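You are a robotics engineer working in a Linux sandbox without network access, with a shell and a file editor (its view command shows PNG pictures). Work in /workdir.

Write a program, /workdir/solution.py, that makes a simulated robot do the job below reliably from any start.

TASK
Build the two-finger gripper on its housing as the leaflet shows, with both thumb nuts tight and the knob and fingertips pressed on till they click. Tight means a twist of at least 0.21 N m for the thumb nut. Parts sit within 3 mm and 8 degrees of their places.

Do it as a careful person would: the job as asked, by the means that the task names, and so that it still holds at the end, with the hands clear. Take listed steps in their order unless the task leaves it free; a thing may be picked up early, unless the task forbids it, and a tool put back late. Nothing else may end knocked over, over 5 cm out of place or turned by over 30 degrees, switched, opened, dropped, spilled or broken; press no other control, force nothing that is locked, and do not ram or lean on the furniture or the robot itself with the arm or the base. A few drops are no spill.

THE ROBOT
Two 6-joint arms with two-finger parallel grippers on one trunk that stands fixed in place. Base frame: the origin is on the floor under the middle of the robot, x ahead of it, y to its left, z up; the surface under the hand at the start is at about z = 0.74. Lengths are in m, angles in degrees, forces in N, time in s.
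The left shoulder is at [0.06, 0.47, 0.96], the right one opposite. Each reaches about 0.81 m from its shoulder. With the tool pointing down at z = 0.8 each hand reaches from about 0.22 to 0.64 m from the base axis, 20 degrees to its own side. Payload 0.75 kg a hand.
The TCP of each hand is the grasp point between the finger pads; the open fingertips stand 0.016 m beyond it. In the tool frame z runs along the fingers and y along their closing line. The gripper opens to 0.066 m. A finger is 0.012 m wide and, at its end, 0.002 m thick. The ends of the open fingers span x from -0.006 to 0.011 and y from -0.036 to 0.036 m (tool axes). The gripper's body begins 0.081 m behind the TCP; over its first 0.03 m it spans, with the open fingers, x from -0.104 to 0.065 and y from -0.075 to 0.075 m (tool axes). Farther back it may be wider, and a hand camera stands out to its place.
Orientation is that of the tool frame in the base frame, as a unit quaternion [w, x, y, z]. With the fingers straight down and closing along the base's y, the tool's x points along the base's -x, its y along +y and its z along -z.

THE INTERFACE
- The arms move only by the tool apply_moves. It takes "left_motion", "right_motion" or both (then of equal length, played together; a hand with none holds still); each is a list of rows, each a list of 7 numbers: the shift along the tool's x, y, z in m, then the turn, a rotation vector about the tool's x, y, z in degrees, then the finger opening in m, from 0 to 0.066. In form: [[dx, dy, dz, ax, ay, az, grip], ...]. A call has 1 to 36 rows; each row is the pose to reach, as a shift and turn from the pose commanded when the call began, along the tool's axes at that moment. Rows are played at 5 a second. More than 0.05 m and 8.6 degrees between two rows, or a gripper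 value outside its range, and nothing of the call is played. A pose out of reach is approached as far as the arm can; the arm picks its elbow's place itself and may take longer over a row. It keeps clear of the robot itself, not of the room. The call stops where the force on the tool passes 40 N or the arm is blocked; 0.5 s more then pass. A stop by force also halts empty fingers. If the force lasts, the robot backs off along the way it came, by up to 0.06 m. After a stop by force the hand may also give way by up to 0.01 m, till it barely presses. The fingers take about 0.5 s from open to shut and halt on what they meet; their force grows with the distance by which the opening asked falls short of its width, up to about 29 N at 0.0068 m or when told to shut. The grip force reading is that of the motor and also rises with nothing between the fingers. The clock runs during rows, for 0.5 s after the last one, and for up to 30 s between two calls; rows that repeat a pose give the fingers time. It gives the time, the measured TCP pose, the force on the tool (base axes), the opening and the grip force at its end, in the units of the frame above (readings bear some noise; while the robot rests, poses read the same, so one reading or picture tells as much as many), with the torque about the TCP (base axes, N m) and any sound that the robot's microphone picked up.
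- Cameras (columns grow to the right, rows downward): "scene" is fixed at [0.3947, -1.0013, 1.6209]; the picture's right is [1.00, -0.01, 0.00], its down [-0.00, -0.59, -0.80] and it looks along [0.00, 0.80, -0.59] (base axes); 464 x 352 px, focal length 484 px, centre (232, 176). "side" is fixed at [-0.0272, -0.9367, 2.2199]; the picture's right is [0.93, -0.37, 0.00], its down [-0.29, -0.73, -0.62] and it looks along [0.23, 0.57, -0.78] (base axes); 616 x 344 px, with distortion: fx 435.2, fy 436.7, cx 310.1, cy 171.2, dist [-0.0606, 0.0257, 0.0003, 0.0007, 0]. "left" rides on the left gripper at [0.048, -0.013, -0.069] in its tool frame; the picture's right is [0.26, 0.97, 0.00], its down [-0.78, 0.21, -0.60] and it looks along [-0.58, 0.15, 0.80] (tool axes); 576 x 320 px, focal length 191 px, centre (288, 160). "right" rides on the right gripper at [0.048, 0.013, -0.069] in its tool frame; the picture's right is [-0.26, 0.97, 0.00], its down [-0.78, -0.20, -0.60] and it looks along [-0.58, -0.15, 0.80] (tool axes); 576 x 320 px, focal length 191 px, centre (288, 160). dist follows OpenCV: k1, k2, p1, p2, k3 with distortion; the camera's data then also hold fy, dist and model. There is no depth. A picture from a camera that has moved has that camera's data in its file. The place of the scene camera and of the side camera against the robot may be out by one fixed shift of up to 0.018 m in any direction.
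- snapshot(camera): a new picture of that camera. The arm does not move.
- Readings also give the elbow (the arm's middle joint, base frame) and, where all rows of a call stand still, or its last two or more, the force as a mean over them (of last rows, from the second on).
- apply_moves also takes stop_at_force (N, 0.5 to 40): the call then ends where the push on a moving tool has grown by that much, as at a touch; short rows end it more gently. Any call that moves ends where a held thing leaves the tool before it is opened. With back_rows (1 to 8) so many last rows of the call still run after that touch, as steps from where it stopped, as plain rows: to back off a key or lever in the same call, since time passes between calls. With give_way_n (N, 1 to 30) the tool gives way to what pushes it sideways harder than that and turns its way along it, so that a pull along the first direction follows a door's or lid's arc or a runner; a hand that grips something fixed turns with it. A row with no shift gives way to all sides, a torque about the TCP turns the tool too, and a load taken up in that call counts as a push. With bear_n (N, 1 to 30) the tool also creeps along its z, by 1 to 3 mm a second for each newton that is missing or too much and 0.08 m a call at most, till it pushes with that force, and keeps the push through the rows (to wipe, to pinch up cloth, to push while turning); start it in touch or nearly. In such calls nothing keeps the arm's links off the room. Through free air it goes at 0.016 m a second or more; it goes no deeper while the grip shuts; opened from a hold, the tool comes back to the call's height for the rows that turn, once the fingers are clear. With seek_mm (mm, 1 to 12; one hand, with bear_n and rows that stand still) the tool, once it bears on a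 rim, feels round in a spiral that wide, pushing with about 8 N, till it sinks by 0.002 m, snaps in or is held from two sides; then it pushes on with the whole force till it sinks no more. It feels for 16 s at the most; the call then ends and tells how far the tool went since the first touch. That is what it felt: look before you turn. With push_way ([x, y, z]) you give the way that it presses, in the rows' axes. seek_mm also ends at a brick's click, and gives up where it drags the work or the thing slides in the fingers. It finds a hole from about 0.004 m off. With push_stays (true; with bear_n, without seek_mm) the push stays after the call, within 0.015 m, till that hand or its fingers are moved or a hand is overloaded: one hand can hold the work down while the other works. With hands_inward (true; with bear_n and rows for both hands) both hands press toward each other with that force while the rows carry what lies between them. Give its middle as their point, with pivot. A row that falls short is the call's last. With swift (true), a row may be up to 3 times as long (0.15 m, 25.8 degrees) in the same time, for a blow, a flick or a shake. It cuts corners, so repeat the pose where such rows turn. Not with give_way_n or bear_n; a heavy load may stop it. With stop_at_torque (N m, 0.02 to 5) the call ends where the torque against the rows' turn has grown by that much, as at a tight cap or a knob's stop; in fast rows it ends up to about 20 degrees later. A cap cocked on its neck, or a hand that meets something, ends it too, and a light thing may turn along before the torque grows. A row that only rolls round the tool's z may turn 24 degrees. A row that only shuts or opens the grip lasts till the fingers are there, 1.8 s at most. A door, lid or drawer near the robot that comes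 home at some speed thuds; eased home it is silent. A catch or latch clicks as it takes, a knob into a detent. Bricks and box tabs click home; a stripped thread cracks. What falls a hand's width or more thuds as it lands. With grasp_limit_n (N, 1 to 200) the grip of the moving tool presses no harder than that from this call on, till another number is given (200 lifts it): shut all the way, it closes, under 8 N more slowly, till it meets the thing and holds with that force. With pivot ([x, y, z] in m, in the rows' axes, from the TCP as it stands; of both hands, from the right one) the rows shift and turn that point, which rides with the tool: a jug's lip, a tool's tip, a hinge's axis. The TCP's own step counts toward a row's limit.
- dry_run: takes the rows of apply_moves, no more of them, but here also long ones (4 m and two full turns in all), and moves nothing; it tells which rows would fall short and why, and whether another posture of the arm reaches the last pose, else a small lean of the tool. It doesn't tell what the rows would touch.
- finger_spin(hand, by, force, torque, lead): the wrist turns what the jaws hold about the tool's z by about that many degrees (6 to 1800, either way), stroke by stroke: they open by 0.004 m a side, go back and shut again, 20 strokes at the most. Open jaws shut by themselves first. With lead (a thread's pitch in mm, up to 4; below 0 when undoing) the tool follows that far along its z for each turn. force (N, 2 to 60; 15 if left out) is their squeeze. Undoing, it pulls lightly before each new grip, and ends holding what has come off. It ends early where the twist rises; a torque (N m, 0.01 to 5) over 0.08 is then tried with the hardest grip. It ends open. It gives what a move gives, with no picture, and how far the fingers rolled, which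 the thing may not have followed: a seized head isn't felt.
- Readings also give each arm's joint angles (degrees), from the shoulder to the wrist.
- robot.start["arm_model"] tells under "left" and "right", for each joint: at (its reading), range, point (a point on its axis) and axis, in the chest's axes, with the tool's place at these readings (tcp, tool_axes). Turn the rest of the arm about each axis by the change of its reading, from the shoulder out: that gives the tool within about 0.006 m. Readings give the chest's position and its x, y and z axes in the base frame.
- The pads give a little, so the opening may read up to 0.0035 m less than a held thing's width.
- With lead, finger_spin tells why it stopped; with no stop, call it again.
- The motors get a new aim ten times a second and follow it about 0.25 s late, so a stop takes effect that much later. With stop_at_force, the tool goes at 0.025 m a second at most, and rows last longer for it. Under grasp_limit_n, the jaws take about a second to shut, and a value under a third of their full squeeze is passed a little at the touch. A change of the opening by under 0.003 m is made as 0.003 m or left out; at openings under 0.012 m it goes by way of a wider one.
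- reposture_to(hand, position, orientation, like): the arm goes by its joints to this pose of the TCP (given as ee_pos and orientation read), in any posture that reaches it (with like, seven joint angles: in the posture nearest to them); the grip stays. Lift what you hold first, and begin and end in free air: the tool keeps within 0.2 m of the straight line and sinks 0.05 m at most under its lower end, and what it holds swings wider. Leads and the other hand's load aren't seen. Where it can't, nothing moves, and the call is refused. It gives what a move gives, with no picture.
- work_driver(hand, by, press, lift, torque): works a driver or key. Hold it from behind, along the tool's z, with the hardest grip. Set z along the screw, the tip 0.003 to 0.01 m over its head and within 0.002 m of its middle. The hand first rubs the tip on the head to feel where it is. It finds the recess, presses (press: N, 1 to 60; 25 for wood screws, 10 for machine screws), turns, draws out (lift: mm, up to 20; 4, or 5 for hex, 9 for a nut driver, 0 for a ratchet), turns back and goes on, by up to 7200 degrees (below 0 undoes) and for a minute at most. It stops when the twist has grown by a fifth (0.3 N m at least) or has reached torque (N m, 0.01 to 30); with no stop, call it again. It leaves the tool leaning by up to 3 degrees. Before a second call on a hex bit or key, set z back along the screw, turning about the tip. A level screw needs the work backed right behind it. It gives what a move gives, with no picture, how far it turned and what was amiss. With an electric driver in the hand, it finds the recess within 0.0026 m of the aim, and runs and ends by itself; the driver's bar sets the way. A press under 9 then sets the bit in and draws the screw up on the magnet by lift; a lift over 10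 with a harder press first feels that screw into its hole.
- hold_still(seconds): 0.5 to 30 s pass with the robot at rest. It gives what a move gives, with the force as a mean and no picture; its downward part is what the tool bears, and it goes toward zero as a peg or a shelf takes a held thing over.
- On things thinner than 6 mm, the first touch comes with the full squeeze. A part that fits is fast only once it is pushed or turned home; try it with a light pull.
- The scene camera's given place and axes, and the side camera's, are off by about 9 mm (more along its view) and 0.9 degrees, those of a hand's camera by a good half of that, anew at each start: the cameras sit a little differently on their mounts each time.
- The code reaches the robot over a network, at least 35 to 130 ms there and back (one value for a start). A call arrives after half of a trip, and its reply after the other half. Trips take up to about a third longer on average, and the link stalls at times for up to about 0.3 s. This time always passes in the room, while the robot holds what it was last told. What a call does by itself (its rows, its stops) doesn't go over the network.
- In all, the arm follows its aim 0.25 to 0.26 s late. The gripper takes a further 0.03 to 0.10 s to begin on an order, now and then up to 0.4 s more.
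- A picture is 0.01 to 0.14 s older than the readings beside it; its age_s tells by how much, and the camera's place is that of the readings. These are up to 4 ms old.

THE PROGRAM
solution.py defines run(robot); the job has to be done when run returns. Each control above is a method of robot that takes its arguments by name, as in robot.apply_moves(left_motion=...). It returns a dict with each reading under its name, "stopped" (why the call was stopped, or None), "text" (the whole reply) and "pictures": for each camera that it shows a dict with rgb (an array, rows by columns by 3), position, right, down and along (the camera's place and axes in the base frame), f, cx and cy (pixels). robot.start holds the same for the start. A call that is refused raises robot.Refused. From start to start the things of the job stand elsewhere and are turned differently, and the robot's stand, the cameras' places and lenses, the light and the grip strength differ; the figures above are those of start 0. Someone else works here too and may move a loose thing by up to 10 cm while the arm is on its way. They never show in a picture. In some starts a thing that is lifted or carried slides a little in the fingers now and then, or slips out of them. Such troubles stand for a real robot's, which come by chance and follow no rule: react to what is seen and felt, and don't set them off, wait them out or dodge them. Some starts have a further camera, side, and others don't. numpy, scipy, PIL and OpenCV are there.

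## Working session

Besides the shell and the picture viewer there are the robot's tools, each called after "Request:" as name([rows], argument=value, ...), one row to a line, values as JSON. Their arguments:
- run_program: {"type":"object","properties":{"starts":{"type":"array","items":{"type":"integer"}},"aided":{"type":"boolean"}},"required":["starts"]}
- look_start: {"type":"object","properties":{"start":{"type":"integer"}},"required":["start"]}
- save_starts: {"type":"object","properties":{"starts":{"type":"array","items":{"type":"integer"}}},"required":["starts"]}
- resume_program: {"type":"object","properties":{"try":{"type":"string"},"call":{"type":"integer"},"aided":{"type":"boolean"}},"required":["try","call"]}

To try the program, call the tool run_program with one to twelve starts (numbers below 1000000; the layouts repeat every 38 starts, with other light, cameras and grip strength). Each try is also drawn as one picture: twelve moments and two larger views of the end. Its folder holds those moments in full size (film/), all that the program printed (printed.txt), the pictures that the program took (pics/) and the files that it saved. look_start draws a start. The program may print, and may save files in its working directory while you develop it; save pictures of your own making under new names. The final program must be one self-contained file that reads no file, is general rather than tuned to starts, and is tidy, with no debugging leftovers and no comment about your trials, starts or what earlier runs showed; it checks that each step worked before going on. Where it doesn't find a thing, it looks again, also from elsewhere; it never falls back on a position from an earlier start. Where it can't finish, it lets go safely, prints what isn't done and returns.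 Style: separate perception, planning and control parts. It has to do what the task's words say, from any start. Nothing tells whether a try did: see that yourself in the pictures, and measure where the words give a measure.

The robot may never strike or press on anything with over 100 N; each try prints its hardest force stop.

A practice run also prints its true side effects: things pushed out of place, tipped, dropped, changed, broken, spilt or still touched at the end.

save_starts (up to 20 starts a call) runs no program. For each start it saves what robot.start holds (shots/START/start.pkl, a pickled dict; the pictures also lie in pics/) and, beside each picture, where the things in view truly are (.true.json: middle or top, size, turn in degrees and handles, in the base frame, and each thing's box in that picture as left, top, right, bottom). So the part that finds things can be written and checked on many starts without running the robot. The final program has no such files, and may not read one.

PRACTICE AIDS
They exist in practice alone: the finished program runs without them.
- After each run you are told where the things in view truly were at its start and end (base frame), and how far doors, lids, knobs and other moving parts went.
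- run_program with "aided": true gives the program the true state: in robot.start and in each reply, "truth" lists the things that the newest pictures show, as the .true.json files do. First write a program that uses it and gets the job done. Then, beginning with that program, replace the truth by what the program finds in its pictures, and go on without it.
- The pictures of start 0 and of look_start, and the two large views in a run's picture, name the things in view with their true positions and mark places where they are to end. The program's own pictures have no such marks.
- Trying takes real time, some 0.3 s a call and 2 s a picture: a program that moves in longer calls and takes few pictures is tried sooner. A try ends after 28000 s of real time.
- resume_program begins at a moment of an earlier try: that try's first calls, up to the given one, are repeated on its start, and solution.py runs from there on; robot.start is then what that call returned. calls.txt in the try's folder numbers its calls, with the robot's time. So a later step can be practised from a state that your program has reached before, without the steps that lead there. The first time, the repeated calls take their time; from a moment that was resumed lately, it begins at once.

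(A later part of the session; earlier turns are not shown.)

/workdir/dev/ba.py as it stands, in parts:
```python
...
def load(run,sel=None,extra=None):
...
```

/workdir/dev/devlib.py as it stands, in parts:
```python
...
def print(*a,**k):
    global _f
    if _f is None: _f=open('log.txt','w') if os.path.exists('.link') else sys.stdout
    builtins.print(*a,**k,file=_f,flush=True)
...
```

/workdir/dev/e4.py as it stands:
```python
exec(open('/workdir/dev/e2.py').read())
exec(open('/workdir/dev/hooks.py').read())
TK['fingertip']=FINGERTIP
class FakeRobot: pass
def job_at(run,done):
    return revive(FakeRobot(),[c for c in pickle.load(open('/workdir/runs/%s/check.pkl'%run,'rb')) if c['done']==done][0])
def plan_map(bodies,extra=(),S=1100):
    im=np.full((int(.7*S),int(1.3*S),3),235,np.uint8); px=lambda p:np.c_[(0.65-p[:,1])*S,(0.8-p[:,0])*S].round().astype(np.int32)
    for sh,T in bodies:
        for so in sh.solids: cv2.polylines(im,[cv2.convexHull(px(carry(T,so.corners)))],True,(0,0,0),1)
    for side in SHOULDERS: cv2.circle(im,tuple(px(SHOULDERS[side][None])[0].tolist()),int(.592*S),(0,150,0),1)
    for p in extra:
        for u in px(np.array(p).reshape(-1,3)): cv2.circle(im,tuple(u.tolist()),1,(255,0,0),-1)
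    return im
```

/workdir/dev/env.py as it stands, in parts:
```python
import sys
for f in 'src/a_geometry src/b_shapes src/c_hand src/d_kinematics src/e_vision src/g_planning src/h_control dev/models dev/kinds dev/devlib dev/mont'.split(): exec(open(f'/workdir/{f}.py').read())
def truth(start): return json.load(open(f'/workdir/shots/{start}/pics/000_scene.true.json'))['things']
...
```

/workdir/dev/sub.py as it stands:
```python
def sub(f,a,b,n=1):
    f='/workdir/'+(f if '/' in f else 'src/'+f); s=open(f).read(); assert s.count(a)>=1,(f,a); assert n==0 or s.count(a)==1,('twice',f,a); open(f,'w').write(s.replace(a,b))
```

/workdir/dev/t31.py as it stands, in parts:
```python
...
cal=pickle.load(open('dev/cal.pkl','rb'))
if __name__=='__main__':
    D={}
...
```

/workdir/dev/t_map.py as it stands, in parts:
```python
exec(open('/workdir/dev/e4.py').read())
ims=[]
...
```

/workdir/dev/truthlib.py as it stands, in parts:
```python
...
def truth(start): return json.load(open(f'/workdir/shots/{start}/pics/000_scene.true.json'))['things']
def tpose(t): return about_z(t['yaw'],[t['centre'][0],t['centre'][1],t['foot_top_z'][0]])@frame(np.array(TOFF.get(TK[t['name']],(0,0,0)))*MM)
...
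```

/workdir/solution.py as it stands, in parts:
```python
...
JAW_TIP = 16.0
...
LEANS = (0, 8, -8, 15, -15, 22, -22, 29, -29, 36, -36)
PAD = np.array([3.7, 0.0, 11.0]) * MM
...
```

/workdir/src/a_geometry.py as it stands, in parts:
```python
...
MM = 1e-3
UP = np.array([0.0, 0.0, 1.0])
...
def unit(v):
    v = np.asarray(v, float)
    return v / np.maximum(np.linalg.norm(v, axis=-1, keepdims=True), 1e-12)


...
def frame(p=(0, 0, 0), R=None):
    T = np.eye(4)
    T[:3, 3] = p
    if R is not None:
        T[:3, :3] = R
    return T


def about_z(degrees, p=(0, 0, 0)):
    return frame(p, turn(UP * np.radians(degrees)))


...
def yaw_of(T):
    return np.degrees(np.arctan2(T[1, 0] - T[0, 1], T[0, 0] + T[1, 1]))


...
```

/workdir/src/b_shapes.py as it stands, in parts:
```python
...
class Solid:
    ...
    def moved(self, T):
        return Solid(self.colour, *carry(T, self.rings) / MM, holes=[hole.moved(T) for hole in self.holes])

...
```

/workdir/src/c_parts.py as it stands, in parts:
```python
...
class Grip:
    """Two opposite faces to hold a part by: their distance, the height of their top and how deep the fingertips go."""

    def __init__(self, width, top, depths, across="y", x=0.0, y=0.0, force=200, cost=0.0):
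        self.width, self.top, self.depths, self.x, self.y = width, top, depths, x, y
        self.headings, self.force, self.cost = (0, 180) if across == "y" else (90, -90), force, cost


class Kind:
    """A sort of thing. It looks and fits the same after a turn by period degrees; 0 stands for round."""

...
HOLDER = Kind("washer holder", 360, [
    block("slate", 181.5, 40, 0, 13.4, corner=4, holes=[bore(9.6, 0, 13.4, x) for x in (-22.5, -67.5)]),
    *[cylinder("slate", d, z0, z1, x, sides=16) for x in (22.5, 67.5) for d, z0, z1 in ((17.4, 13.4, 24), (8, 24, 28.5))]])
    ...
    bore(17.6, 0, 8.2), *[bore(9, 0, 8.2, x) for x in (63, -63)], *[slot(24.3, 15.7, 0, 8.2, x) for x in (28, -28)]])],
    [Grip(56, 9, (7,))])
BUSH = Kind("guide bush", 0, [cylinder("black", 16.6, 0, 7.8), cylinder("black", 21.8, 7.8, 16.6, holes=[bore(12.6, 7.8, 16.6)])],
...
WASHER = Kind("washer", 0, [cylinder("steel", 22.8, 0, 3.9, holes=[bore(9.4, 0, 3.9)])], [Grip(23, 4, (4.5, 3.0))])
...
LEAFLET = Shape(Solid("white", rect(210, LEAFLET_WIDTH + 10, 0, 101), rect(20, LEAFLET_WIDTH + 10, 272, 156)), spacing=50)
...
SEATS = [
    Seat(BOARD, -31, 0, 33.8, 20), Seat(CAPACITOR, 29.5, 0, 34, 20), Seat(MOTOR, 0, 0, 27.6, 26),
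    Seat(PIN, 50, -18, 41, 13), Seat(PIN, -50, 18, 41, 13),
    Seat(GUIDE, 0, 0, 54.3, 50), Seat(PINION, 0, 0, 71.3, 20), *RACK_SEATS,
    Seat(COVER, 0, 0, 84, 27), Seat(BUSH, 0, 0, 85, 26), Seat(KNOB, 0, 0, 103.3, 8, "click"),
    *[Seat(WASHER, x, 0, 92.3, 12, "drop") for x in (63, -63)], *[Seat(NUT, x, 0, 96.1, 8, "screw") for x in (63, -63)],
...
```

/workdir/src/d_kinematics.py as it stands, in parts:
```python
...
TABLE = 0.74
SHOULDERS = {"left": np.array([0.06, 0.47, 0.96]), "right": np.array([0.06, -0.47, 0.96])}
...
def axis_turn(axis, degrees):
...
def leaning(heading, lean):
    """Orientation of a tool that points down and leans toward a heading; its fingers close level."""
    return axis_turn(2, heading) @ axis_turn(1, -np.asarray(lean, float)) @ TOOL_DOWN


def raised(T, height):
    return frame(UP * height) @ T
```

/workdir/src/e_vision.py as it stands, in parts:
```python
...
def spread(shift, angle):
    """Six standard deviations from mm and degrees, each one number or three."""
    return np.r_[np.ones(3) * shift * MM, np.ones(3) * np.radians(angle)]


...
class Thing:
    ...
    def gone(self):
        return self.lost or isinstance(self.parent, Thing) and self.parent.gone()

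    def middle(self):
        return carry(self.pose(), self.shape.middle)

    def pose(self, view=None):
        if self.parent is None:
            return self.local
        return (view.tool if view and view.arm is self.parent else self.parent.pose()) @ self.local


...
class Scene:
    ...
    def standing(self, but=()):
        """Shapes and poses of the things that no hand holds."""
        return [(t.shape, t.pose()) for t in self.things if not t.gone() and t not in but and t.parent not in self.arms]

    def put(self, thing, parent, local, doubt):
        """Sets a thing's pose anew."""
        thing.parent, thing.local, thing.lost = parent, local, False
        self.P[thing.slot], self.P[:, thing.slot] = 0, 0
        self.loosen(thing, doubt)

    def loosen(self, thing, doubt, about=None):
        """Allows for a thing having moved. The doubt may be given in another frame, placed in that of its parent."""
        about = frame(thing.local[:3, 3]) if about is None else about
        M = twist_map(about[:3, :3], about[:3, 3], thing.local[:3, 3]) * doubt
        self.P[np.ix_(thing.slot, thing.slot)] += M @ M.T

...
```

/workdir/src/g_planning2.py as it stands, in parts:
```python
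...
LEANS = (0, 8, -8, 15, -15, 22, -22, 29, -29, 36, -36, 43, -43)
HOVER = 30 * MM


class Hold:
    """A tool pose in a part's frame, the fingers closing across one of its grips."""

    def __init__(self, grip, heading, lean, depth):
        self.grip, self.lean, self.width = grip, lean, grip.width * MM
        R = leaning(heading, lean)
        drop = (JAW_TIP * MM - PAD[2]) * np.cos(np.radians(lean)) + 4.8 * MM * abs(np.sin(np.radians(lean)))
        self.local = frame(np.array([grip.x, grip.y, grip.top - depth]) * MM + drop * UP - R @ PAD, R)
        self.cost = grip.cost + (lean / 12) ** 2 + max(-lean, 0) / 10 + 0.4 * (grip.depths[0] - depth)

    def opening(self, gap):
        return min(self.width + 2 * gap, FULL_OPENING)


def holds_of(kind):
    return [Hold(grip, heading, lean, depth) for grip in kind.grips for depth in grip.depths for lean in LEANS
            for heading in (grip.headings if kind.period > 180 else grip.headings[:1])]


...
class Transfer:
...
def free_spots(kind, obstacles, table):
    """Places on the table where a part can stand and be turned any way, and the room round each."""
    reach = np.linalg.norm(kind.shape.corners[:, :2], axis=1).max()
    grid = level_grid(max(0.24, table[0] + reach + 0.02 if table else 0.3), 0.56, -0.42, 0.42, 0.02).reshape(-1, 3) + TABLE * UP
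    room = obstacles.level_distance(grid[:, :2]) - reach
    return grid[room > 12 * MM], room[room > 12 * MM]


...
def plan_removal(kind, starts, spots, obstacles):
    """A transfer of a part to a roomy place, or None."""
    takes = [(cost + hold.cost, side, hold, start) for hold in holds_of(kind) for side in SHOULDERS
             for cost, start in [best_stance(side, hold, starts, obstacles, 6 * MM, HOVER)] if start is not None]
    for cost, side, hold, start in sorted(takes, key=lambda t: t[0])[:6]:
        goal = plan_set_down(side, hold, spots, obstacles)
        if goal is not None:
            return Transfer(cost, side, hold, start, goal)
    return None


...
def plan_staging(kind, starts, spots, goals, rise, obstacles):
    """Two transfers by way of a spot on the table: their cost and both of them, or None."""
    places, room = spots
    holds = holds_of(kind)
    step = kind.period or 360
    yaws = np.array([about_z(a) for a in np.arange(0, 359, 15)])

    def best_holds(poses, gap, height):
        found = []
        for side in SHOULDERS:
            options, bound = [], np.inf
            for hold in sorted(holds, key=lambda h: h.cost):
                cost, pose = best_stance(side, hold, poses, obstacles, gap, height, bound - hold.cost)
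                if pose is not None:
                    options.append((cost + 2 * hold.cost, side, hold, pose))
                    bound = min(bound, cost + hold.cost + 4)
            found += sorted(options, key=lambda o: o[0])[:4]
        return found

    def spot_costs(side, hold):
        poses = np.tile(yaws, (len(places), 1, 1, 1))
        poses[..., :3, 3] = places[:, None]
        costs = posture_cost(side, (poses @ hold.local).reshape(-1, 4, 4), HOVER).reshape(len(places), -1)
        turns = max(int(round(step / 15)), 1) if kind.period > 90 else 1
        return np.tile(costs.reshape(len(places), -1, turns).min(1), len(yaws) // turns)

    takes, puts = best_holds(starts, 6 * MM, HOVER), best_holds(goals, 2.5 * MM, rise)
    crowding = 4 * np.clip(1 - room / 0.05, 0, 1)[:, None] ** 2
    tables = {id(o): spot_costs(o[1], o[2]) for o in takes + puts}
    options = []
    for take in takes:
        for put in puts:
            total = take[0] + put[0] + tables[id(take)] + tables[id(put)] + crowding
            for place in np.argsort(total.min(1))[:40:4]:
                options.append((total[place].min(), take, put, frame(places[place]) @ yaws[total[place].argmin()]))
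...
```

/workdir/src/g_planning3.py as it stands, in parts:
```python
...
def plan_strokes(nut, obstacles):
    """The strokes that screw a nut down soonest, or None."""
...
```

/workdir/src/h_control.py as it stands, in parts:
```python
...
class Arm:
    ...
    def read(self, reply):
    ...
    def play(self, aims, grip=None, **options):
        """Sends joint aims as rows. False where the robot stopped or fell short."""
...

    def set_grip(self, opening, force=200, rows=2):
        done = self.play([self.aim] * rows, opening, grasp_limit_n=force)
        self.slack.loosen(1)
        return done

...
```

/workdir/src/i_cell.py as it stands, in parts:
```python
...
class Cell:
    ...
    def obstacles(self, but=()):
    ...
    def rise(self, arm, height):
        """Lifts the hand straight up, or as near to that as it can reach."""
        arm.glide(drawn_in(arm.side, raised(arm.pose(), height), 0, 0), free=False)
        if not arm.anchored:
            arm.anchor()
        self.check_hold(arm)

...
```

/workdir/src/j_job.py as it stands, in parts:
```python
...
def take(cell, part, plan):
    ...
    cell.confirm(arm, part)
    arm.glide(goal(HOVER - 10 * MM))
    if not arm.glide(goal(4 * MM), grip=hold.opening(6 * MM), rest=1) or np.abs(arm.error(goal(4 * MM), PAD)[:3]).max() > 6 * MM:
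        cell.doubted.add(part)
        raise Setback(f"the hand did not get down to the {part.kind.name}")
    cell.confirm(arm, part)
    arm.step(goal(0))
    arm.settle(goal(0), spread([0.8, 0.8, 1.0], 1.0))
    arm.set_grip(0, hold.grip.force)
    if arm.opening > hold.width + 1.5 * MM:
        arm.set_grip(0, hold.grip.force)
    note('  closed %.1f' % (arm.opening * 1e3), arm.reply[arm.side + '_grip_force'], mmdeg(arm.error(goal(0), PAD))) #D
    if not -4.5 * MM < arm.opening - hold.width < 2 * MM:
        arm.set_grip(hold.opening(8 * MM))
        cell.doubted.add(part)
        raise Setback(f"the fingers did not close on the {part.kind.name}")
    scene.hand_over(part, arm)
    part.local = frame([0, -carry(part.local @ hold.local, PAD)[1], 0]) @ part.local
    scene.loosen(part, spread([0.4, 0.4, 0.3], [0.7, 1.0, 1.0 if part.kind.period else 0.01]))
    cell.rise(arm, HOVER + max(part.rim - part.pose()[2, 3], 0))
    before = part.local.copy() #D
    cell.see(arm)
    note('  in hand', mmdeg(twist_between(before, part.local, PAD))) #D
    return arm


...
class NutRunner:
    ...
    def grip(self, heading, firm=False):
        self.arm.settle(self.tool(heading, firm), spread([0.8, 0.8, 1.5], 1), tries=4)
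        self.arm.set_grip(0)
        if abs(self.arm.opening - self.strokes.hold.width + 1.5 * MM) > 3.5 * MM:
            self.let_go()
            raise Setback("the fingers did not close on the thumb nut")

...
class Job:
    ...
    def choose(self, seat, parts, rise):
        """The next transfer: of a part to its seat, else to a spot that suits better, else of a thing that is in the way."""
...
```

View /workdir/v/m.png

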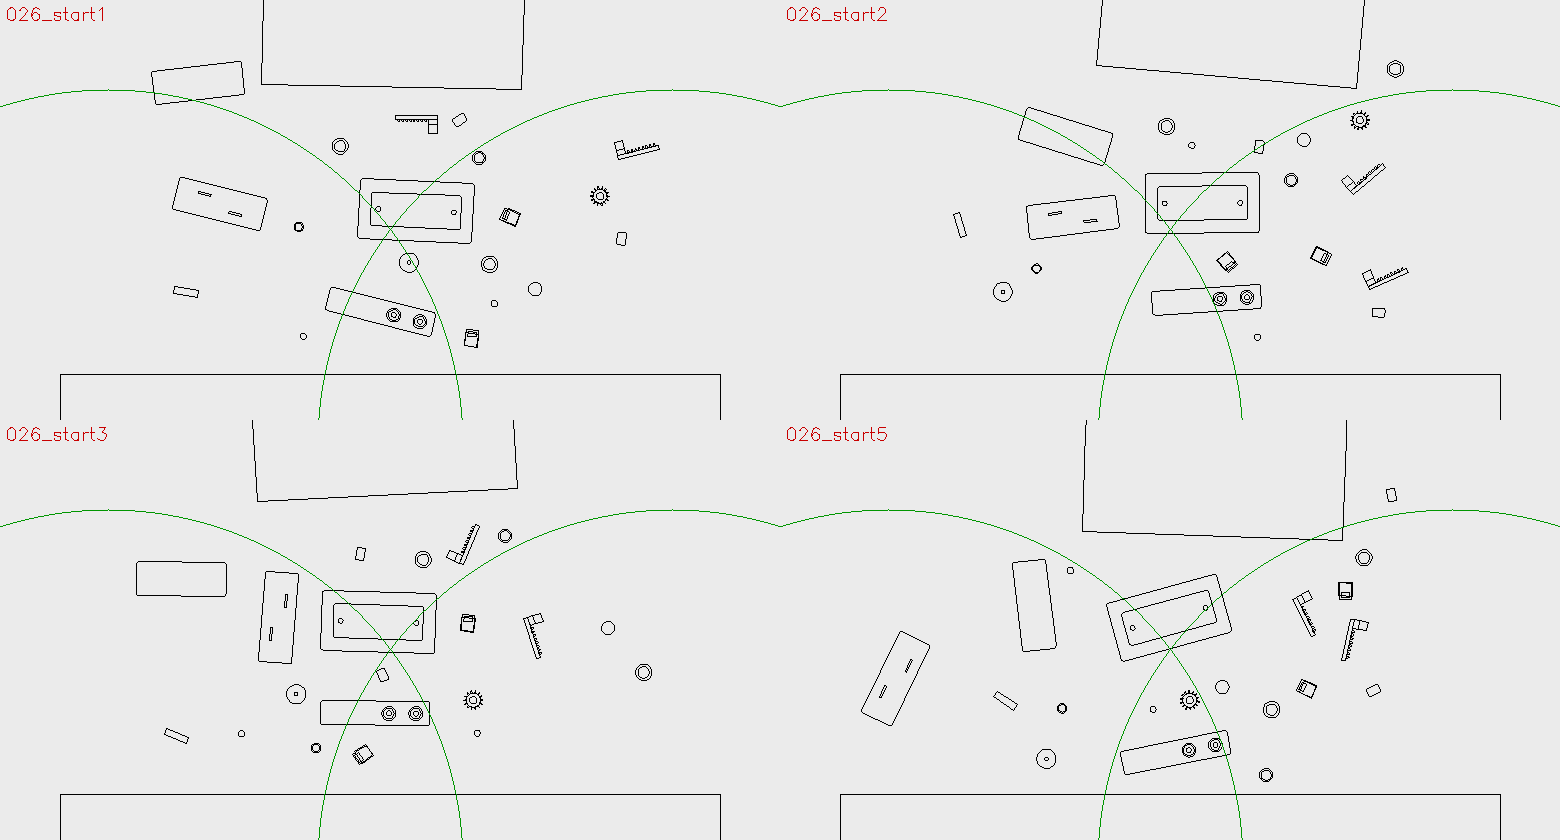

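```bash
cd /workdir && ls shots | tr '\n' ' '; cat dev/truthlib.py; cat dev/e2.py; python3 - <<'EOF'
import json,glob
f=sorted(glob.glob('/workdir/shots/7/pics/*.true.json')); print(f)
d=json.load(open(f[0])); print(json.dumps(d)[:700])
EOF
```

```text
0 1 10 11 12 13 14 15 16 17 18 19 2 20 21 22 23 24 25 26 27 3 4 5 6 7 8 9 TK={'gripper housing':HOUSING,'motor':MOTOR,'driver board':BOARD,'capacitor':CAPACITOR,'rack guide':GUIDE,'gripper cover':COVER,'pinion':PINION,'guide bush':BUSH,'dowel pin':PIN,'toothed rack':RACK,'thick washer':WASHER,'gripper finger':FINGER,'pinion knob':KNOB,'thumb nut':NUT}
TOFF={RACK:(0,-7.6,0),FINGER:(2,0,0)}
def truth(start): return json.load(open(f'/workdir/shots/{start}/pics/000_scene.true.json'))['things']
def tpose(t): return about_z(t['yaw'],[t['centre'][0],t['centre'][1],t['foot_top_z'][0]])@frame(np.array(TOFF.get(TK[t['name']],(0,0,0)))*MM)
LEAF=Shape(Solid('white',rect(160,640,0,690,130),rect(10,640,270,765,130)),spacing=50)
import sys,glob
for f in sorted(glob.glob('/workdir/src/[a-z]*.py'))+['/workdir/dev/%s.py'%n for n in 'devlib truthlib mont lv'.split()]: exec(compile(open(f).read(),f,'exec'))
['/workdir/shots/7/pics/000_left.true.json', '/workdir/shots/7/pics/000_right.true.json', '/workdir/shots/7/pics/000_scene.true.json', '/workdir/shots/7/pics/000_side.true.json']
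{"time_s": 0.0, "things": [{"name": "gripper housing", "centre": [0.499, -0.081, 0.792], "size": [0.19, 0.1, 0.104], "yaw": -88.0, "tilt": 0, "foot_top_z": [0.74, 0.844], "box": [0, 38, 169, 113]}, {"name": "motor", "centre": [0.356, -0.151, 0.772], "size": [0.032, 0.032, 0.063], "yaw": -147.0, "tilt": 0, "foot_top_z": [0.74, 0.803]}, {"name": "driver board", "centre": [0.545, 0.36, 0.756], "size": [0.012, 0.04, 0.033], "yaw": 18.0, "tilt": 0, "foot_top_z": [0.74, 0.773], "box": [340, 186, 355, 201]}, {"name": "capacitor", "centre": [0.658, 0.105, 0.756], "size": [0.016, 0.016, 0.032], "yaw": 99.0, "tilt": 0, "foot_top_z": [0.74, 0.772], "box": [206, 198, 219, 215]}, {"name": "rack guide", "
```

```bash
cd /workdir && python3 - <<'EOF'
import json,glob,collections
for s in range(28):
    seen={}
    for f in sorted(glob.glob('/workdir/shots/%d/pics/*.true.json'%s)):
        for t in json.load(open(f))['things']:
            seen[(t['name'],tuple(t['centre']))]=t
    c=collections.Counter(k[0] for k in seen)
    print(s,len(seen),dict(c) if s<2 else '')
d=json.load(open('/workdir/shots/7/pics/000_scene.true.json')); print([k for k in d]); print([(t['name'],t['centre']) for t in d['things']])
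EOF
```

```text
0 16 {'gripper housing': 1, 'motor': 1, 'driver board': 1, 'capacitor': 1, 'rack guide': 1, 'gripper cover': 1, 'pinion': 1, 'guide bush': 1, 'toothed rack': 2, 'thick washer': 2, 'gripper finger': 2, 'dowel pin': 1, 'pinion knob': 1}
1 16 {'gripper housing': 1, 'motor': 1, 'driver board': 1, 'capacitor': 1, 'rack guide': 1, 'gripper cover': 1, 'pinion': 1, 'guide bush': 1, 'dowel pin': 2, 'toothed rack': 2, 'thick washer': 2, 'gripper finger': 2}
2 16 
3 16 
4 16 
5 16 
6 16 
7 16 
8 16 
9 16 
10 16 
11 16 
12 16 
13 16 
14 16 
15 16 
16 16 
17 16 
18 16 
19 16 
20 16 
21 16 
22 16 
23 16 
24 16 
25 16 
26 16 
27 16 
['time_s', 'things']
[('gripper housing', [0.499, -0.081, 0.792]), ('motor', [0.356, -0.151, 0.772]), ('driver board', [0.545, 0.36, 0.756]), ('capacitor', [0.658, 0.105, 0.756]), ('rack guide', [0.355, 0.227, 0.755]), ('gripper cover', [0.526, 0.206, 0.744]), ('pinion', [0.548, -0.242, 0.76]), ('guide bush', [0.466, -0.221, 0.748]), ('dowel pin', [0.455, 0.333, 0.753]), ('toothed rack', [0.489, 0.077, 0.76]), ('thick washer', [0.359, -0.03, 0.766]), ('gripper finger', [0.633, -0.132, 0.772]), ('dowel pin', [0.558, 0.075, 0.753]), ('toothed rack', [0.438, -0.353, 0.76]), ('thick washer', [0.361, -0.076, 0.766]), ('gripper finger', [0.442, -0.278, 0.772])]
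```

```bash
cd /workdir && cat dev/sub.py && python3 - <<'EOF'
exec(open('dev/sub.py').read())
sub('c_parts','''    """Two opposite faces to hold a part by: their distance, the height of their top and how deep the fingertips go."""

    def __init__(self, width, top, depths, across="y", x=0.0, y=0.0, force=200, cost=0.0):
        self.width, self.top, self.depths, self.x, self.y = width, top, depths, x, y
        self.headings, self.force, self.cost = (0, 180) if across == "y" else (90, -90), force, cost
''','''    """Two opposite faces to hold a part by: their distance, the height of their top and how deep the fingertips go.

    A grip with one finger in a hole of the part serves only to move it about the table.
    """

    def __init__(self, width, top, depths, across="y", x=0.0, y=0.0, cost=0.0, in_hole=False):
        self.width, self.top, self.depths, self.x, self.y = width, top, depths, x, y
        self.headings, self.cost, self.in_hole = (0, 180) if across == "y" else (90, -90), cost, in_hole
''')
sub('c_parts','''    [Grip(56, 9, (7,))])''','''    [Grip(56, 9, (7,)), *[Grip(20, 9, (7,), "y", x, y, 2, True) for x in (28, -28) for y in (18, -18)]])''')
sub('g_planning2','''    """A tool pose in a part's frame, the fingers closing across one of its grips."""

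    def __init__(self, grip, heading, lean, depth):
        self.grip, self.lean, self.width = grip, lean, grip.width * MM
        R = leaning(heading, lean)
        drop = (JAW_TIP * MM - PAD[2]) * np.cos(np.radians(lean)) + 4.8 * MM * abs(np.sin(np.radians(lean)))
        self.local = frame(np.array([grip.x, grip.y, grip.top - depth]) * MM + drop * UP - R @ PAD, R)
        self.cost = grip.cost + (lean / 12) ** 2 + max(-lean, 0) / 10 + 0.4 * (grip.depths[0] - depth)
''','''    """A tool pose in a part's frame, the fingers closing across one of its grips. With cant they don't close level."""

    def __init__(self, grip, heading, lean, depth, cant=0):
        self.grip, self.lean, self.cant, self.width = grip, lean, cant, grip.width * MM
        R = axis_turn(2, heading) @ axis_turn(0, cant) @ leaning(0, lean)
        drop = (JAW_TIP * MM - PAD[2]) * np.cos(np.radians(lean)) + 4.8 * MM * abs(np.sin(np.radians(lean)))
        drop += self.width / 2 * abs(np.sin(np.radians(cant)))
        self.local = frame(np.array([grip.x, grip.y, grip.top - depth]) * MM + drop * UP - R @ PAD, R)
        self.cost = grip.cost + (lean / 12) ** 2 + max(-lean, 0) / 10 + (cant / 6) ** 2 + 0.4 * (grip.depths[0] - depth)
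''')
sub('g_planning2','''def holds_of(kind):
    return [Hold(grip, heading, lean, depth) for grip in kind.grips for depth in grip.depths for lean in LEANS
            for heading in (grip.headings if kind.period > 180 else grip.headings[:1])]
''','''def holds_of(kind, fitting=True):
    """The holds that are fit for putting a part in, or all by which it can be moved."""
    cants = (0,) if fitting or kind.period < 90 else CANTS
    return [Hold(grip, heading, lean, depth, cant) for grip in kind.grips if not (fitting and grip.in_hole)
            for depth in grip.depths for lean in LEANS if abs(lean) < 25 or not grip.in_hole
            for cant in cants if depth - grip.width * abs(np.sin(np.radians(cant))) > 3.3 or not cant
            for heading in (grip.headings if kind.period > 180 else grip.headings[:1])]
''')
sub('g_planning2','''HOVER = 30 * MM
''','''CANTS = (0, 5, -5, 10, -10, 15, -15)
HOVER = 30 * MM
''')
sub('g_planning2','''for hold in holds_of(kind) for side in SHOULDERS
             for cost''','''for hold in holds_of(kind, False) for side in SHOULDERS
             for cost''')
sub('g_planning2','''    holds = holds_of(kind)
    step''','''    step''')
sub('g_planning2','''    def best_holds(poses, gap, height):''','''    def best_holds(holds, poses, gap, height):''')
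sub('g_planning2','''    takes, puts = best_holds(starts, 6 * MM, HOVER), best_holds(goals, 2.5 * MM, rise)''','''    takes = best_holds(holds_of(kind, False), starts, 6 * MM, HOVER)
    puts = best_holds(holds_of(kind), goals, 2.5 * MM, rise)''')
sub('j_job','''    arm.set_grip(0, hold.grip.force)
    if arm.opening > hold.width + 1.5 * MM:
        arm.set_grip(0, hold.grip.force)
''','''    widest = hold.width + (2 + 0.2 * abs(hold.cant)) * MM
    arm.set_grip(0)
    if arm.opening > widest - 0.5 * MM:
        arm.set_grip(0)
''')
sub('j_job','''    if not -4.5 * MM < arm.opening - hold.width < 2 * MM:''','''    if not hold.width - 4.5 * MM < arm.opening < widest:''')
sub('j_job','''1.0 if part.kind.period else 0.01]))
    cell.rise(arm, HOVER + max(''','''1.0 if part.kind.period else 0.01]))
    scene.loosen(part, spread(0, [0.6 * abs(hold.cant), 0, 0]), frame(PAD))
    cell.rise(arm, HOVER + max(''')
sub('h_control','''    def set_grip(self, opening, force=200, rows=2):
        done = self.play([self.aim] * rows, opening, grasp_limit_n=force)''','''    def set_grip(self, opening):
        done = self.play([self.aim] * 2, opening, grasp_limit_n=200)''')
EOF
cat > dev/t_plan.py <<'EOF'
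exec(open('/workdir/dev/e4.py').read())
note=lambda *a:None
def truth_job(s):
    job=job_at('026_start4',0); sc=job.scene; T=truth(s); sc.fixtures[1:]=[(LEAFLET,frame([0.68,0,TABLE]))]
    for t in sc.things:
        if t.kind is not WASHER: t.lost=True
    W=[np.array(t['centre']) for t in T if t['name']=='thick washer']
    for t in T:
        k=TK[t['name']]
        if k is not WASHER:
            th=[x for x in sc.things if x.kind is k and x.lost][0]; sc.put(th,None,tpose(t),spread(0,0))
    W.sort(key=lambda w:-w[1]); d=unit(W[1]-W[0]); h=[x for x in sc.things if x.kind is HOLDER][0]
    sc.put(h,None,about_z(np.degrees(np.arctan2(d[1],d[0])),np.r_[(W[0]-d*0.0225)[:2],TABLE]),spread(0,0))
    for t in sc.things:
        if t.lost:
            pl,room=free_spots(t.kind,job.cell.obstacles(),sc.table); k=np.argmin(np.linalg.norm(pl[:,:2]-[0.4,-0.25],axis=1)+(room<0.04)); sc.put(t,None,frame(pl[k]),spread(0,0))
    return job
def simulate(job):
    c=job.cell; sc=c.scene; out=[]
    for seat in SEATS:
        for _ in range(4):
            parts=[t for t in sc.things if t.kind is seat.kind and not t.gone() and t not in job.placed.values()]
            if not parts: out.append('NOPART '+seat.kind.name); break
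            try: part,plan,direct=job.choose(seat,parts,seat.entry+16*MM)
            except Setback as e:
                out.append('DEAD:'+seat.kind.name); part=parts[0]; direct=True; plan=None
            if plan and (not direct or plan.cost>9): out.append('%s%s %s%d%s%s c%.0f'%('' if direct else 'mv ',part.kind.name[-6:],plan.side[0],plan.hold.lean,'/%d'%plan.hold.cant if plan.hold.cant else '','h'*plan.hold.grip.in_hole,plan.cost))
            if direct:
                sc.put(part,job.housing,seat.local,spread(0,0)); job.placed[seat]=part
                if seat.how=='screw':
                    st=plan_strokes(job.housing.pose()@frame(raised(seat.local,seat.release)[:3,3]),c.obstacles([part]))
                    out.append('NOSTROKES' if st is None else 'N%s%d:%d'%(st.side[0],st.lean,np.ptp(st.headings)))
                break
            sc.put(part,None,plan.goal,spread(0,0))
        else: out.append('LOOP')
    return out
if __name__=='__main__':
  for r in sys.argv[1:]:
    t0=time.time(); o=simulate(truth_job(int(r)) if r.isdigit() else job_at(r,0)); print(r,'%.0fs'%(time.time()-t0),'; '.join(o))
EOF
(timeout 550 python3 dev/t_plan.py 026_start{0..5} {6..14} > /tmp/p1.txt 2>&1 & timeout 550 python3 dev/t_plan.py {15..27} > /tmp/p2.txt 2>&1; wait); cat /tmp/p1.txt /tmp/p2.txt
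```

```text
def sub(f,a,b,n=1):
    f='/workdir/'+(f if '/' in f else 'src/'+f); s=open(f).read(); assert s.count(a)>=1,(f,a); assert n==0 or s.count(a)==1,('twice',f,a); open(f,'w').write(s.replace(a,b))
Traceback (most recent call last):
  File "/workdir/dev/t_plan.py", line 39, in <module>
    t0=time.time(); o=simulate(truth_job(int(r)) if r.isdigit() else job_at(r,0)); print(r,'%.0fs'%(time.time()-t0),'; '.join(o))
                      ~~~~~~~~^^^^^^^^^^^^^^^^^^^^^^^^^^^^^^^^^^^^^^^^^^^^^^^^^^^
  File "/workdir/dev/t_plan.py", line 27, in simulate
    if plan and (not direct or plan.cost>9): out.append('%s%s %s%d%s%s c%.0f'%('' if direct else 'mv ',part.kind.name[-6:],plan.side[0],plan.hold.lean,'/%d'%plan.hold.cant if plan.hold.cant else '','h'*plan.hold.grip.in_hole,plan.cost))
                                                                                                                                                                               ^^^^^^^^^^^^^^
AttributeError: 'Hold' object has no attribute 'cant'
Traceback (most recent call last):
  File "/workdir/dev/t_plan.py", line 39, in <module>
    t0=time.time(); o=simulate(truth_job(int(r)) if r.isdigit() else job_at(r,0)); print(r,'%.0fs'%(time.time()-t0),'; '.join(o))
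                      ~~~~~~~~^^^^^^^^^^^^^^^^^^^^^^^^^^^^^^^^^^^^^^^^^^^^^^^^^^^
  File "/workdir/dev/t_plan.py", line 27, in simulate
    if plan and (not direct or plan.cost>9): out.append('%s%s %s%d%s%s c%.0f'%('' if direct else 'mv ',part.kind.name[-6:],plan.side[0],plan.hold.lean,'/%d'%plan.hold.cant if plan.hold.cant else '','h'*plan.hold.grip.in_hole,plan.cost))
                                                                                                                                                                               ^^^^^^^^^^^^^^
AttributeError: 'Hold' object has no attribute 'cant'Traceback (most recent call last):
  File "<stdin>", line 2, in <module>
  File "<string>", line 2, in sub
FileNotFoundError: [Errno 2] No such file or directory: '/workdir/src/c_parts'
```

```bash
cd /workdir && cat > dev/sub.py <<'EOF'
def sub(f,a,b,n=1):
    f=f if f.endswith(('.py','.sh')) else f+'.py'
    f='/workdir/'+(f if '/' in f else 'src/'+f); s=open(f).read(); assert s.count(a)>=1,(f,a); assert n==0 or s.count(a)==1,('twice',f,a); open(f,'w').write(s.replace(a,b))
EOF
python3 - <<'EOF'
exec(open('dev/sub.py').read())
sub('c_parts','''    """Two opposite faces to hold a part by: their distance, the height of their top and how deep the fingertips go."""

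    def __init__(self, width, top, depths, across="y", x=0.0, y=0.0, force=200, cost=0.0):
        self.width, self.top, self.depths, self.x, self.y = width, top, depths, x, y
        self.headings, self.force, self.cost = (0, 180) if across == "y" else (90, -90), force, cost
''','''    """Two opposite faces to hold a part by: their distance, the height of their top and how deep the fingertips go.

    A grip with one finger in a hole of the part serves only to move it about the table.
    """

    def __init__(self, width, top, depths, across="y", x=0.0, y=0.0, cost=0.0, in_hole=False):
        self.width, self.top, self.depths, self.x, self.y = width, top, depths, x, y
        self.headings, self.cost, self.in_hole = (0, 180) if across == "y" else (90, -90), cost, in_hole
''')
sub('c_parts','''    [Grip(56, 9, (7,))])''','''    [Grip(56, 9, (7,)), *[Grip(20, 9, (7,), "y", x, y, 2, True) for x in (28, -28) for y in (18, -18)]])''')
sub('g_planning2','''    """A tool pose in a part's frame, the fingers closing across one of its grips."""

    def __init__(self, grip, heading, lean, depth):
        self.grip, self.lean, self.width = grip, lean, grip.width * MM
        R = leaning(heading, lean)
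        drop = (JAW_TIP * MM - PAD[2]) * np.cos(np.radians(lean)) + 4.8 * MM * abs(np.sin(np.radians(lean)))
        self.local = frame(np.array([grip.x, grip.y, grip.top - depth]) * MM + drop * UP - R @ PAD, R)
        self.cost = grip.cost + (lean / 12) ** 2 + max(-lean, 0) / 10 + 0.4 * (grip.depths[0] - depth)
''','''    """A tool pose in a part's frame, the fingers closing across one of its grips. With cant they don't close level."""

    def __init__(self, grip, heading, lean, depth, cant=0):
        self.grip, self.lean, self.cant, self.width = grip, lean, cant, grip.width * MM
        R = axis_turn(2, heading) @ axis_turn(0, cant) @ leaning(0, lean)
        drop = (JAW_TIP * MM - PAD[2]) * np.cos(np.radians(lean)) + 4.8 * MM * abs(np.sin(np.radians(lean)))
        drop += self.width / 2 * abs(np.sin(np.radians(cant)))
        self.local = frame(np.array([grip.x, grip.y, grip.top - depth]) * MM + drop * UP - R @ PAD, R)
        self.cost = grip.cost + (lean / 12) ** 2 + max(-lean, 0) / 10 + (cant / 6) ** 2 + 0.4 * (grip.depths[0] - depth)
''')
sub('g_planning2','''def holds_of(kind):
    return [Hold(grip, heading, lean, depth) for grip in kind.grips for depth in grip.depths for lean in LEANS
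            for heading in (grip.headings if kind.period > 180 else grip.headings[:1])]
''','''def holds_of(kind, fitting=True):
    """The holds that are fit for putting a part in, or all by which it can be moved."""
    cants = (0,) if fitting or kind.period < 90 else CANTS
    return [Hold(grip, heading, lean, depth, cant) for grip in kind.grips if not (fitting and grip.in_hole)
            for depth in grip.depths for lean in LEANS if abs(lean) < 25 or not grip.in_hole
            for cant in cants if depth - grip.width * abs(np.sin(np.radians(cant))) > 3.3 or not cant
            for heading in (grip.headings if kind.period > 180 else grip.headings[:1])]
''')
sub('g_planning2','''HOVER = 30 * MM
''','''CANTS = (0, 5, -5, 10, -10, 15, -15)
HOVER = 30 * MM
''')
sub('g_planning2','''for hold in holds_of(kind) for side in SHOULDERS
             for cost''','''for hold in holds_of(kind, False) for side in SHOULDERS
             for cost''')
sub('g_planning2','''    holds = holds_of(kind)
    step''','''    step''')
sub('g_planning2','''    def best_holds(poses, gap, height):''','''    def best_holds(holds, poses, gap, height):''')
sub('g_planning2','''    takes, puts = best_holds(starts, 6 * MM, HOVER), best_holds(goals, 2.5 * MM, rise)''','''    takes = best_holds(holds_of(kind, False), starts, 6 * MM, HOVER)
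    puts = best_holds(holds_of(kind), goals, 2.5 * MM, rise)''')
sub('j_job','''    arm.set_grip(0, hold.grip.force)
    if arm.opening > hold.width + 1.5 * MM:
        arm.set_grip(0, hold.grip.force)
''','''    widest = hold.width + (2 + 0.2 * abs(hold.cant)) * MM
    arm.set_grip(0)
    if arm.opening > widest - 0.5 * MM:
        arm.set_grip(0)
''')
sub('j_job','''    if not -4.5 * MM < arm.opening - hold.width < 2 * MM:''','''    if not hold.width - 4.5 * MM < arm.opening < widest:''')
sub('j_job','''1.0 if part.kind.period else 0.01]))
    cell.rise(arm, HOVER + max(''','''1.0 if part.kind.period else 0.01]))
    scene.loosen(part, spread(0, [0.6 * abs(hold.cant), 0, 0]), frame(PAD))
    cell.rise(arm, HOVER + max(''')
sub('h_control','''    def set_grip(self, opening, force=200, rows=2):
        done = self.play([self.aim] * rows, opening, grasp_limit_n=force)''','''    def set_grip(self, opening):
        done = self.play([self.aim] * 2, opening, grasp_limit_n=200)''')
EOF
(timeout 550 python3 dev/t_plan.py 026_start{0..5} {6..14} > /tmp/p1.txt 2>&1 & timeout 550 python3 dev/t_plan.py {15..27} > /tmp/p2.txt 2>&1; wait); cat /tmp/p1.txt /tmp/p2.txt
```

```text
026_start0 5s mv pinion r0 c0; mv rack r0 c0; mv rack r8 c1; mv e bush r0 c0; Nl0:288; Nl0:288; mv gertip r0 c0; mv gertip r0 c0
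026_start1 2s  board l-15 c9; mv rack r22/10 c15; mv cover l8/5h c12; cover l29 c12; Nr0:288; Nl15:88
026_start2 3s  board l22 c10; mv acitor l0 c0; motor l22 c9; mv el pin r36 c20;  guide l29 c12; mv cover l0h c8; cover l29 c15; Nr0:288; DEAD:thumb nut; Nl22:88
026_start3 3s mv rack r15/-5 c7; Nr15:88; mb nut r36 c12; Nl0:288; mv finger r0 c0; DEAD:fingertip
026_start4 2s el pin l29 c10; Nl0:288; Nr0:288
026_start5 1s  board l-22 c12; Nl0:288; Nr15:88; finger r29 c10
6 7s mv pinion r8 c1; mv rack r0 c0; mv rack r0 c1; DEAD:guide bush; mv knob r0 c0; Nl0:288; mv mb nut r0 c0; Nl0:288; mv finger r8/5 c4; mv finger l36/15 c39; mv gertip r0 c0; mv gertip r0 c0
7 7s mv  board l0 c0; mv acitor l43 c27; mv el pin l0 c0; el pin l29 c12; mv cover l0 c3; mv cover l0 c2; mv cover l8 c3; mv rack l8 c1; LOOP; mv rack l0 c0; mv  guide l0 c0; mv  guide l0 c0; mv  guide l0 c0; mv  guide l0 c0; LOOP; Nr0:288; Nr36:88; mv finger r22/5 c12
8 7s mv motor r15 c4; el pin r36 c13; el pin r29 c11; pinion r29 c10; mv rack r8 c1; mv rack r8 c1; mv e bush r0 c0; knob r29 c10; mv mb nut r0 c0; Nl29:88; Nl0:288; mv finger r0 c1; mv finger r0 c0; mv gertip r0 c0; mv gertip r0 c0
9 3s mv el pin r0 c0; mv rack r0 c0; Nr22:88; mv mb nut r0 c0; Nl0:288; mv finger r0/5 c3; gertip r29 c9; mv gertip r0 c0
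10 6s mv pinion r0 c0; rack r36 c11; mv rack r36/10 c26; mv e bush r0 c0; mv knob r0 c0; mv mb nut r0 c0; Nl0:288; mb nut r36 c12; Nl36:88; mv finger r0 c0; mv finger r15/-5 c6; mv gertip r0 c0; mv gertip r0 c0
11 4s  board l-29 c12; motor l22 c10; el pin l22 c11; mv  guide l0 c0;  guide r36 c11; pinion r36 c11; mv rack r0 c0; mv cover l0 c3; cover r29 c14; e bush r29 c12; knob r29 c11; Nr29:88; mv mb nut r0 c0; Nl29:88; finger r43 c15; gertip r29 c10; mv gertip r0 c0
12 5s mv motor r43 c29; mv el pin l0 c0; mv cover l8/5h c8; mv cover l0 c2; mv cover l8 c3; mv cover l0 c2; LOOP; mv  guide l0 c0; mv  guide l0 c0; mv  guide l0 c0; mv  guide l0 c0; LOOP; Nr22:88; Nr0:288
13 7s mv rack r0 c0; mv rack r8 c2; mv e bush r15 c5; mv knob r0 c0; Nl0:288; mv mb nut r0 c0; Nl0:288; finger l29 c10; mv finger r0 c0; mv gertip r0 c0; mv gertip r0 c0
14 2s  guide l29 c9; mv cover l8h c11; cover l29 c13; Nr0:288; Nl22:88
15 2s e bush l29 c11; Nr0:288; Nl0:288; finger l-8 c9
16 3s el pin l29 c12; mv rack r0 c0; mb nut r36 c10; Nl36:88; Nl0:288; finger r29 c10; mv gertip r0 c0
17 3s mv pinion r0 c0; mv e bush r0 c1; mv knob r0 c0; mb nut r36 c10; Nl0:288; mv mb nut r0 c0; Nl0:288; mv finger r0 c0; mv gertip r0 c0; mv gertip r0 c0
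18 3s el pin r29 c10; rack r29 c12; Nr0:288; Nl0:288; mv finger l22/-5 c16
19 6s pinion l36 c15; mv rack r15/-5 c8; mv e bush r0 c0; mv knob r0 c0; Nl22:88; mv mb nut r0 c0; Nl0:288; mv finger r0 c0; mv finger l29/-10 c21; mv gertip r0 c0; mv gertip r0 c0
20 2s mv el pin r0 c0; Nr0:288; mb nut r29 c10; Nl0:288; finger r22 c10; gertip r29 c9
21 4s  board l22 c10; mv pinion r8 c1; mv rack r0 c1; mv e bush r0 c0; mv knob r0 c0; mv mb nut r0 c0; Nl0:288; mb nut r43 c15; Nl43:88; mv finger r0 c0; mv gertip r0 c0; mv gertip r0 c0
22 7s mv el pin r0 c0; pinion l29 c9; mv rack r0 c1; mv rack r0 c0; cover l22 c11; mv e bush r0 c0; mv knob r0 c0; Nl0:288; mv mb nut r0 c0; Nl0:288; mv finger r0 c0; mv finger r0 c0; mv gertip r0 c0; mv gertip r0 c0
23 2s mb nut r36 c11; Nl0:288; Nr0:288; mv finger r15 c4
24 2s mv motor r43 c28; cover l29 c13; Nr0:288; Nl22:88
25 5s  board l-29 c11; mv rack r0 c0; mv e bush r8 c2; Nl0:288; mv mb nut r0 c0; Nl0:288; mv finger r0/-5 c3; mv gertip r0 c0; mv gertip r0 c0
26 4s  board l36 c16; mv acitor l15 c4; el pin l29 c11; mv  guide l0 c0; mv pinion l0 c0; mv rack l22/-5 c11; mv cover l0 c3; Nr0:288; Nr36:88; mv finger l36/-10 c29
27 3s mv  board l0 c0;  guide l29 c12; cover l29 c15; Nr15:88; Nr0:288
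```

```bash
cd /workdir && cat > dev/t_map.py <<'EOF'
exec(open('/workdir/dev/t_plan.py').read().split("if __name__")[0])
ims=[]
for r in sys.argv[1:]:
    job=truth_job(int(r)) if r.isdigit() else job_at(r,0); c=job.cell
    im=plan_map(c.scene.fixtures+c.scene.standing(),S=600); cv2.putText(im,r,(5,20),0,.6,(0,0,200),1); ims.append(im)
    for t in c.scene.things: p=t.middle(); cv2.putText(im,t.kind.name.split()[-1][:7],(int((0.65-p[1])*600)+8,int((0.8-p[0])*600)),0,.35,(200,0,0),1)
    print(r,job.housing.pose()[:3,3],yaw_of(job.housing.pose()),c.scene.table)
while len(ims)%2: ims.append(ims[0]*0)
cv2.imwrite('/workdir/v/m.png',np.vstack([np.hstack(ims[i:i+2]) for i in range(0,len(ims),2)]))
EOF
python3 dev/t_map.py 6 7 12 24 26 19
```

```text
6 [0.45 0.13 0.74] -85.0 (np.float64(0.1930000000000001), 0.8, np.float64(-0.692), np.float64(0.6920000000000013))
7 [ 0.5  -0.08  0.74] -88.0 (np.float64(0.1930000000000001), 0.8, np.float64(-0.692), np.float64(0.6920000000000013))
12 [ 0.46 -0.1   0.74] 64.0 (np.float64(0.1930000000000001), 0.8, np.float64(-0.692), np.float64(0.6920000000000013))
24 [ 0.45 -0.04  0.74] -87.0 (np.float64(0.1930000000000001), 0.8, np.float64(-0.692), np.float64(0.6920000000000013))
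26 [ 0.49 -0.07  0.74] -88.0 (np.float64(0.1930000000000001), 0.8, np.float64(-0.692), np.float64(0.6920000000000013))
19 [0.46 0.1  0.74] -88.0 (np.float64(0.1930000000000001), 0.8, np.float64(-0.692), np.float64(0.6920000000000013))
```

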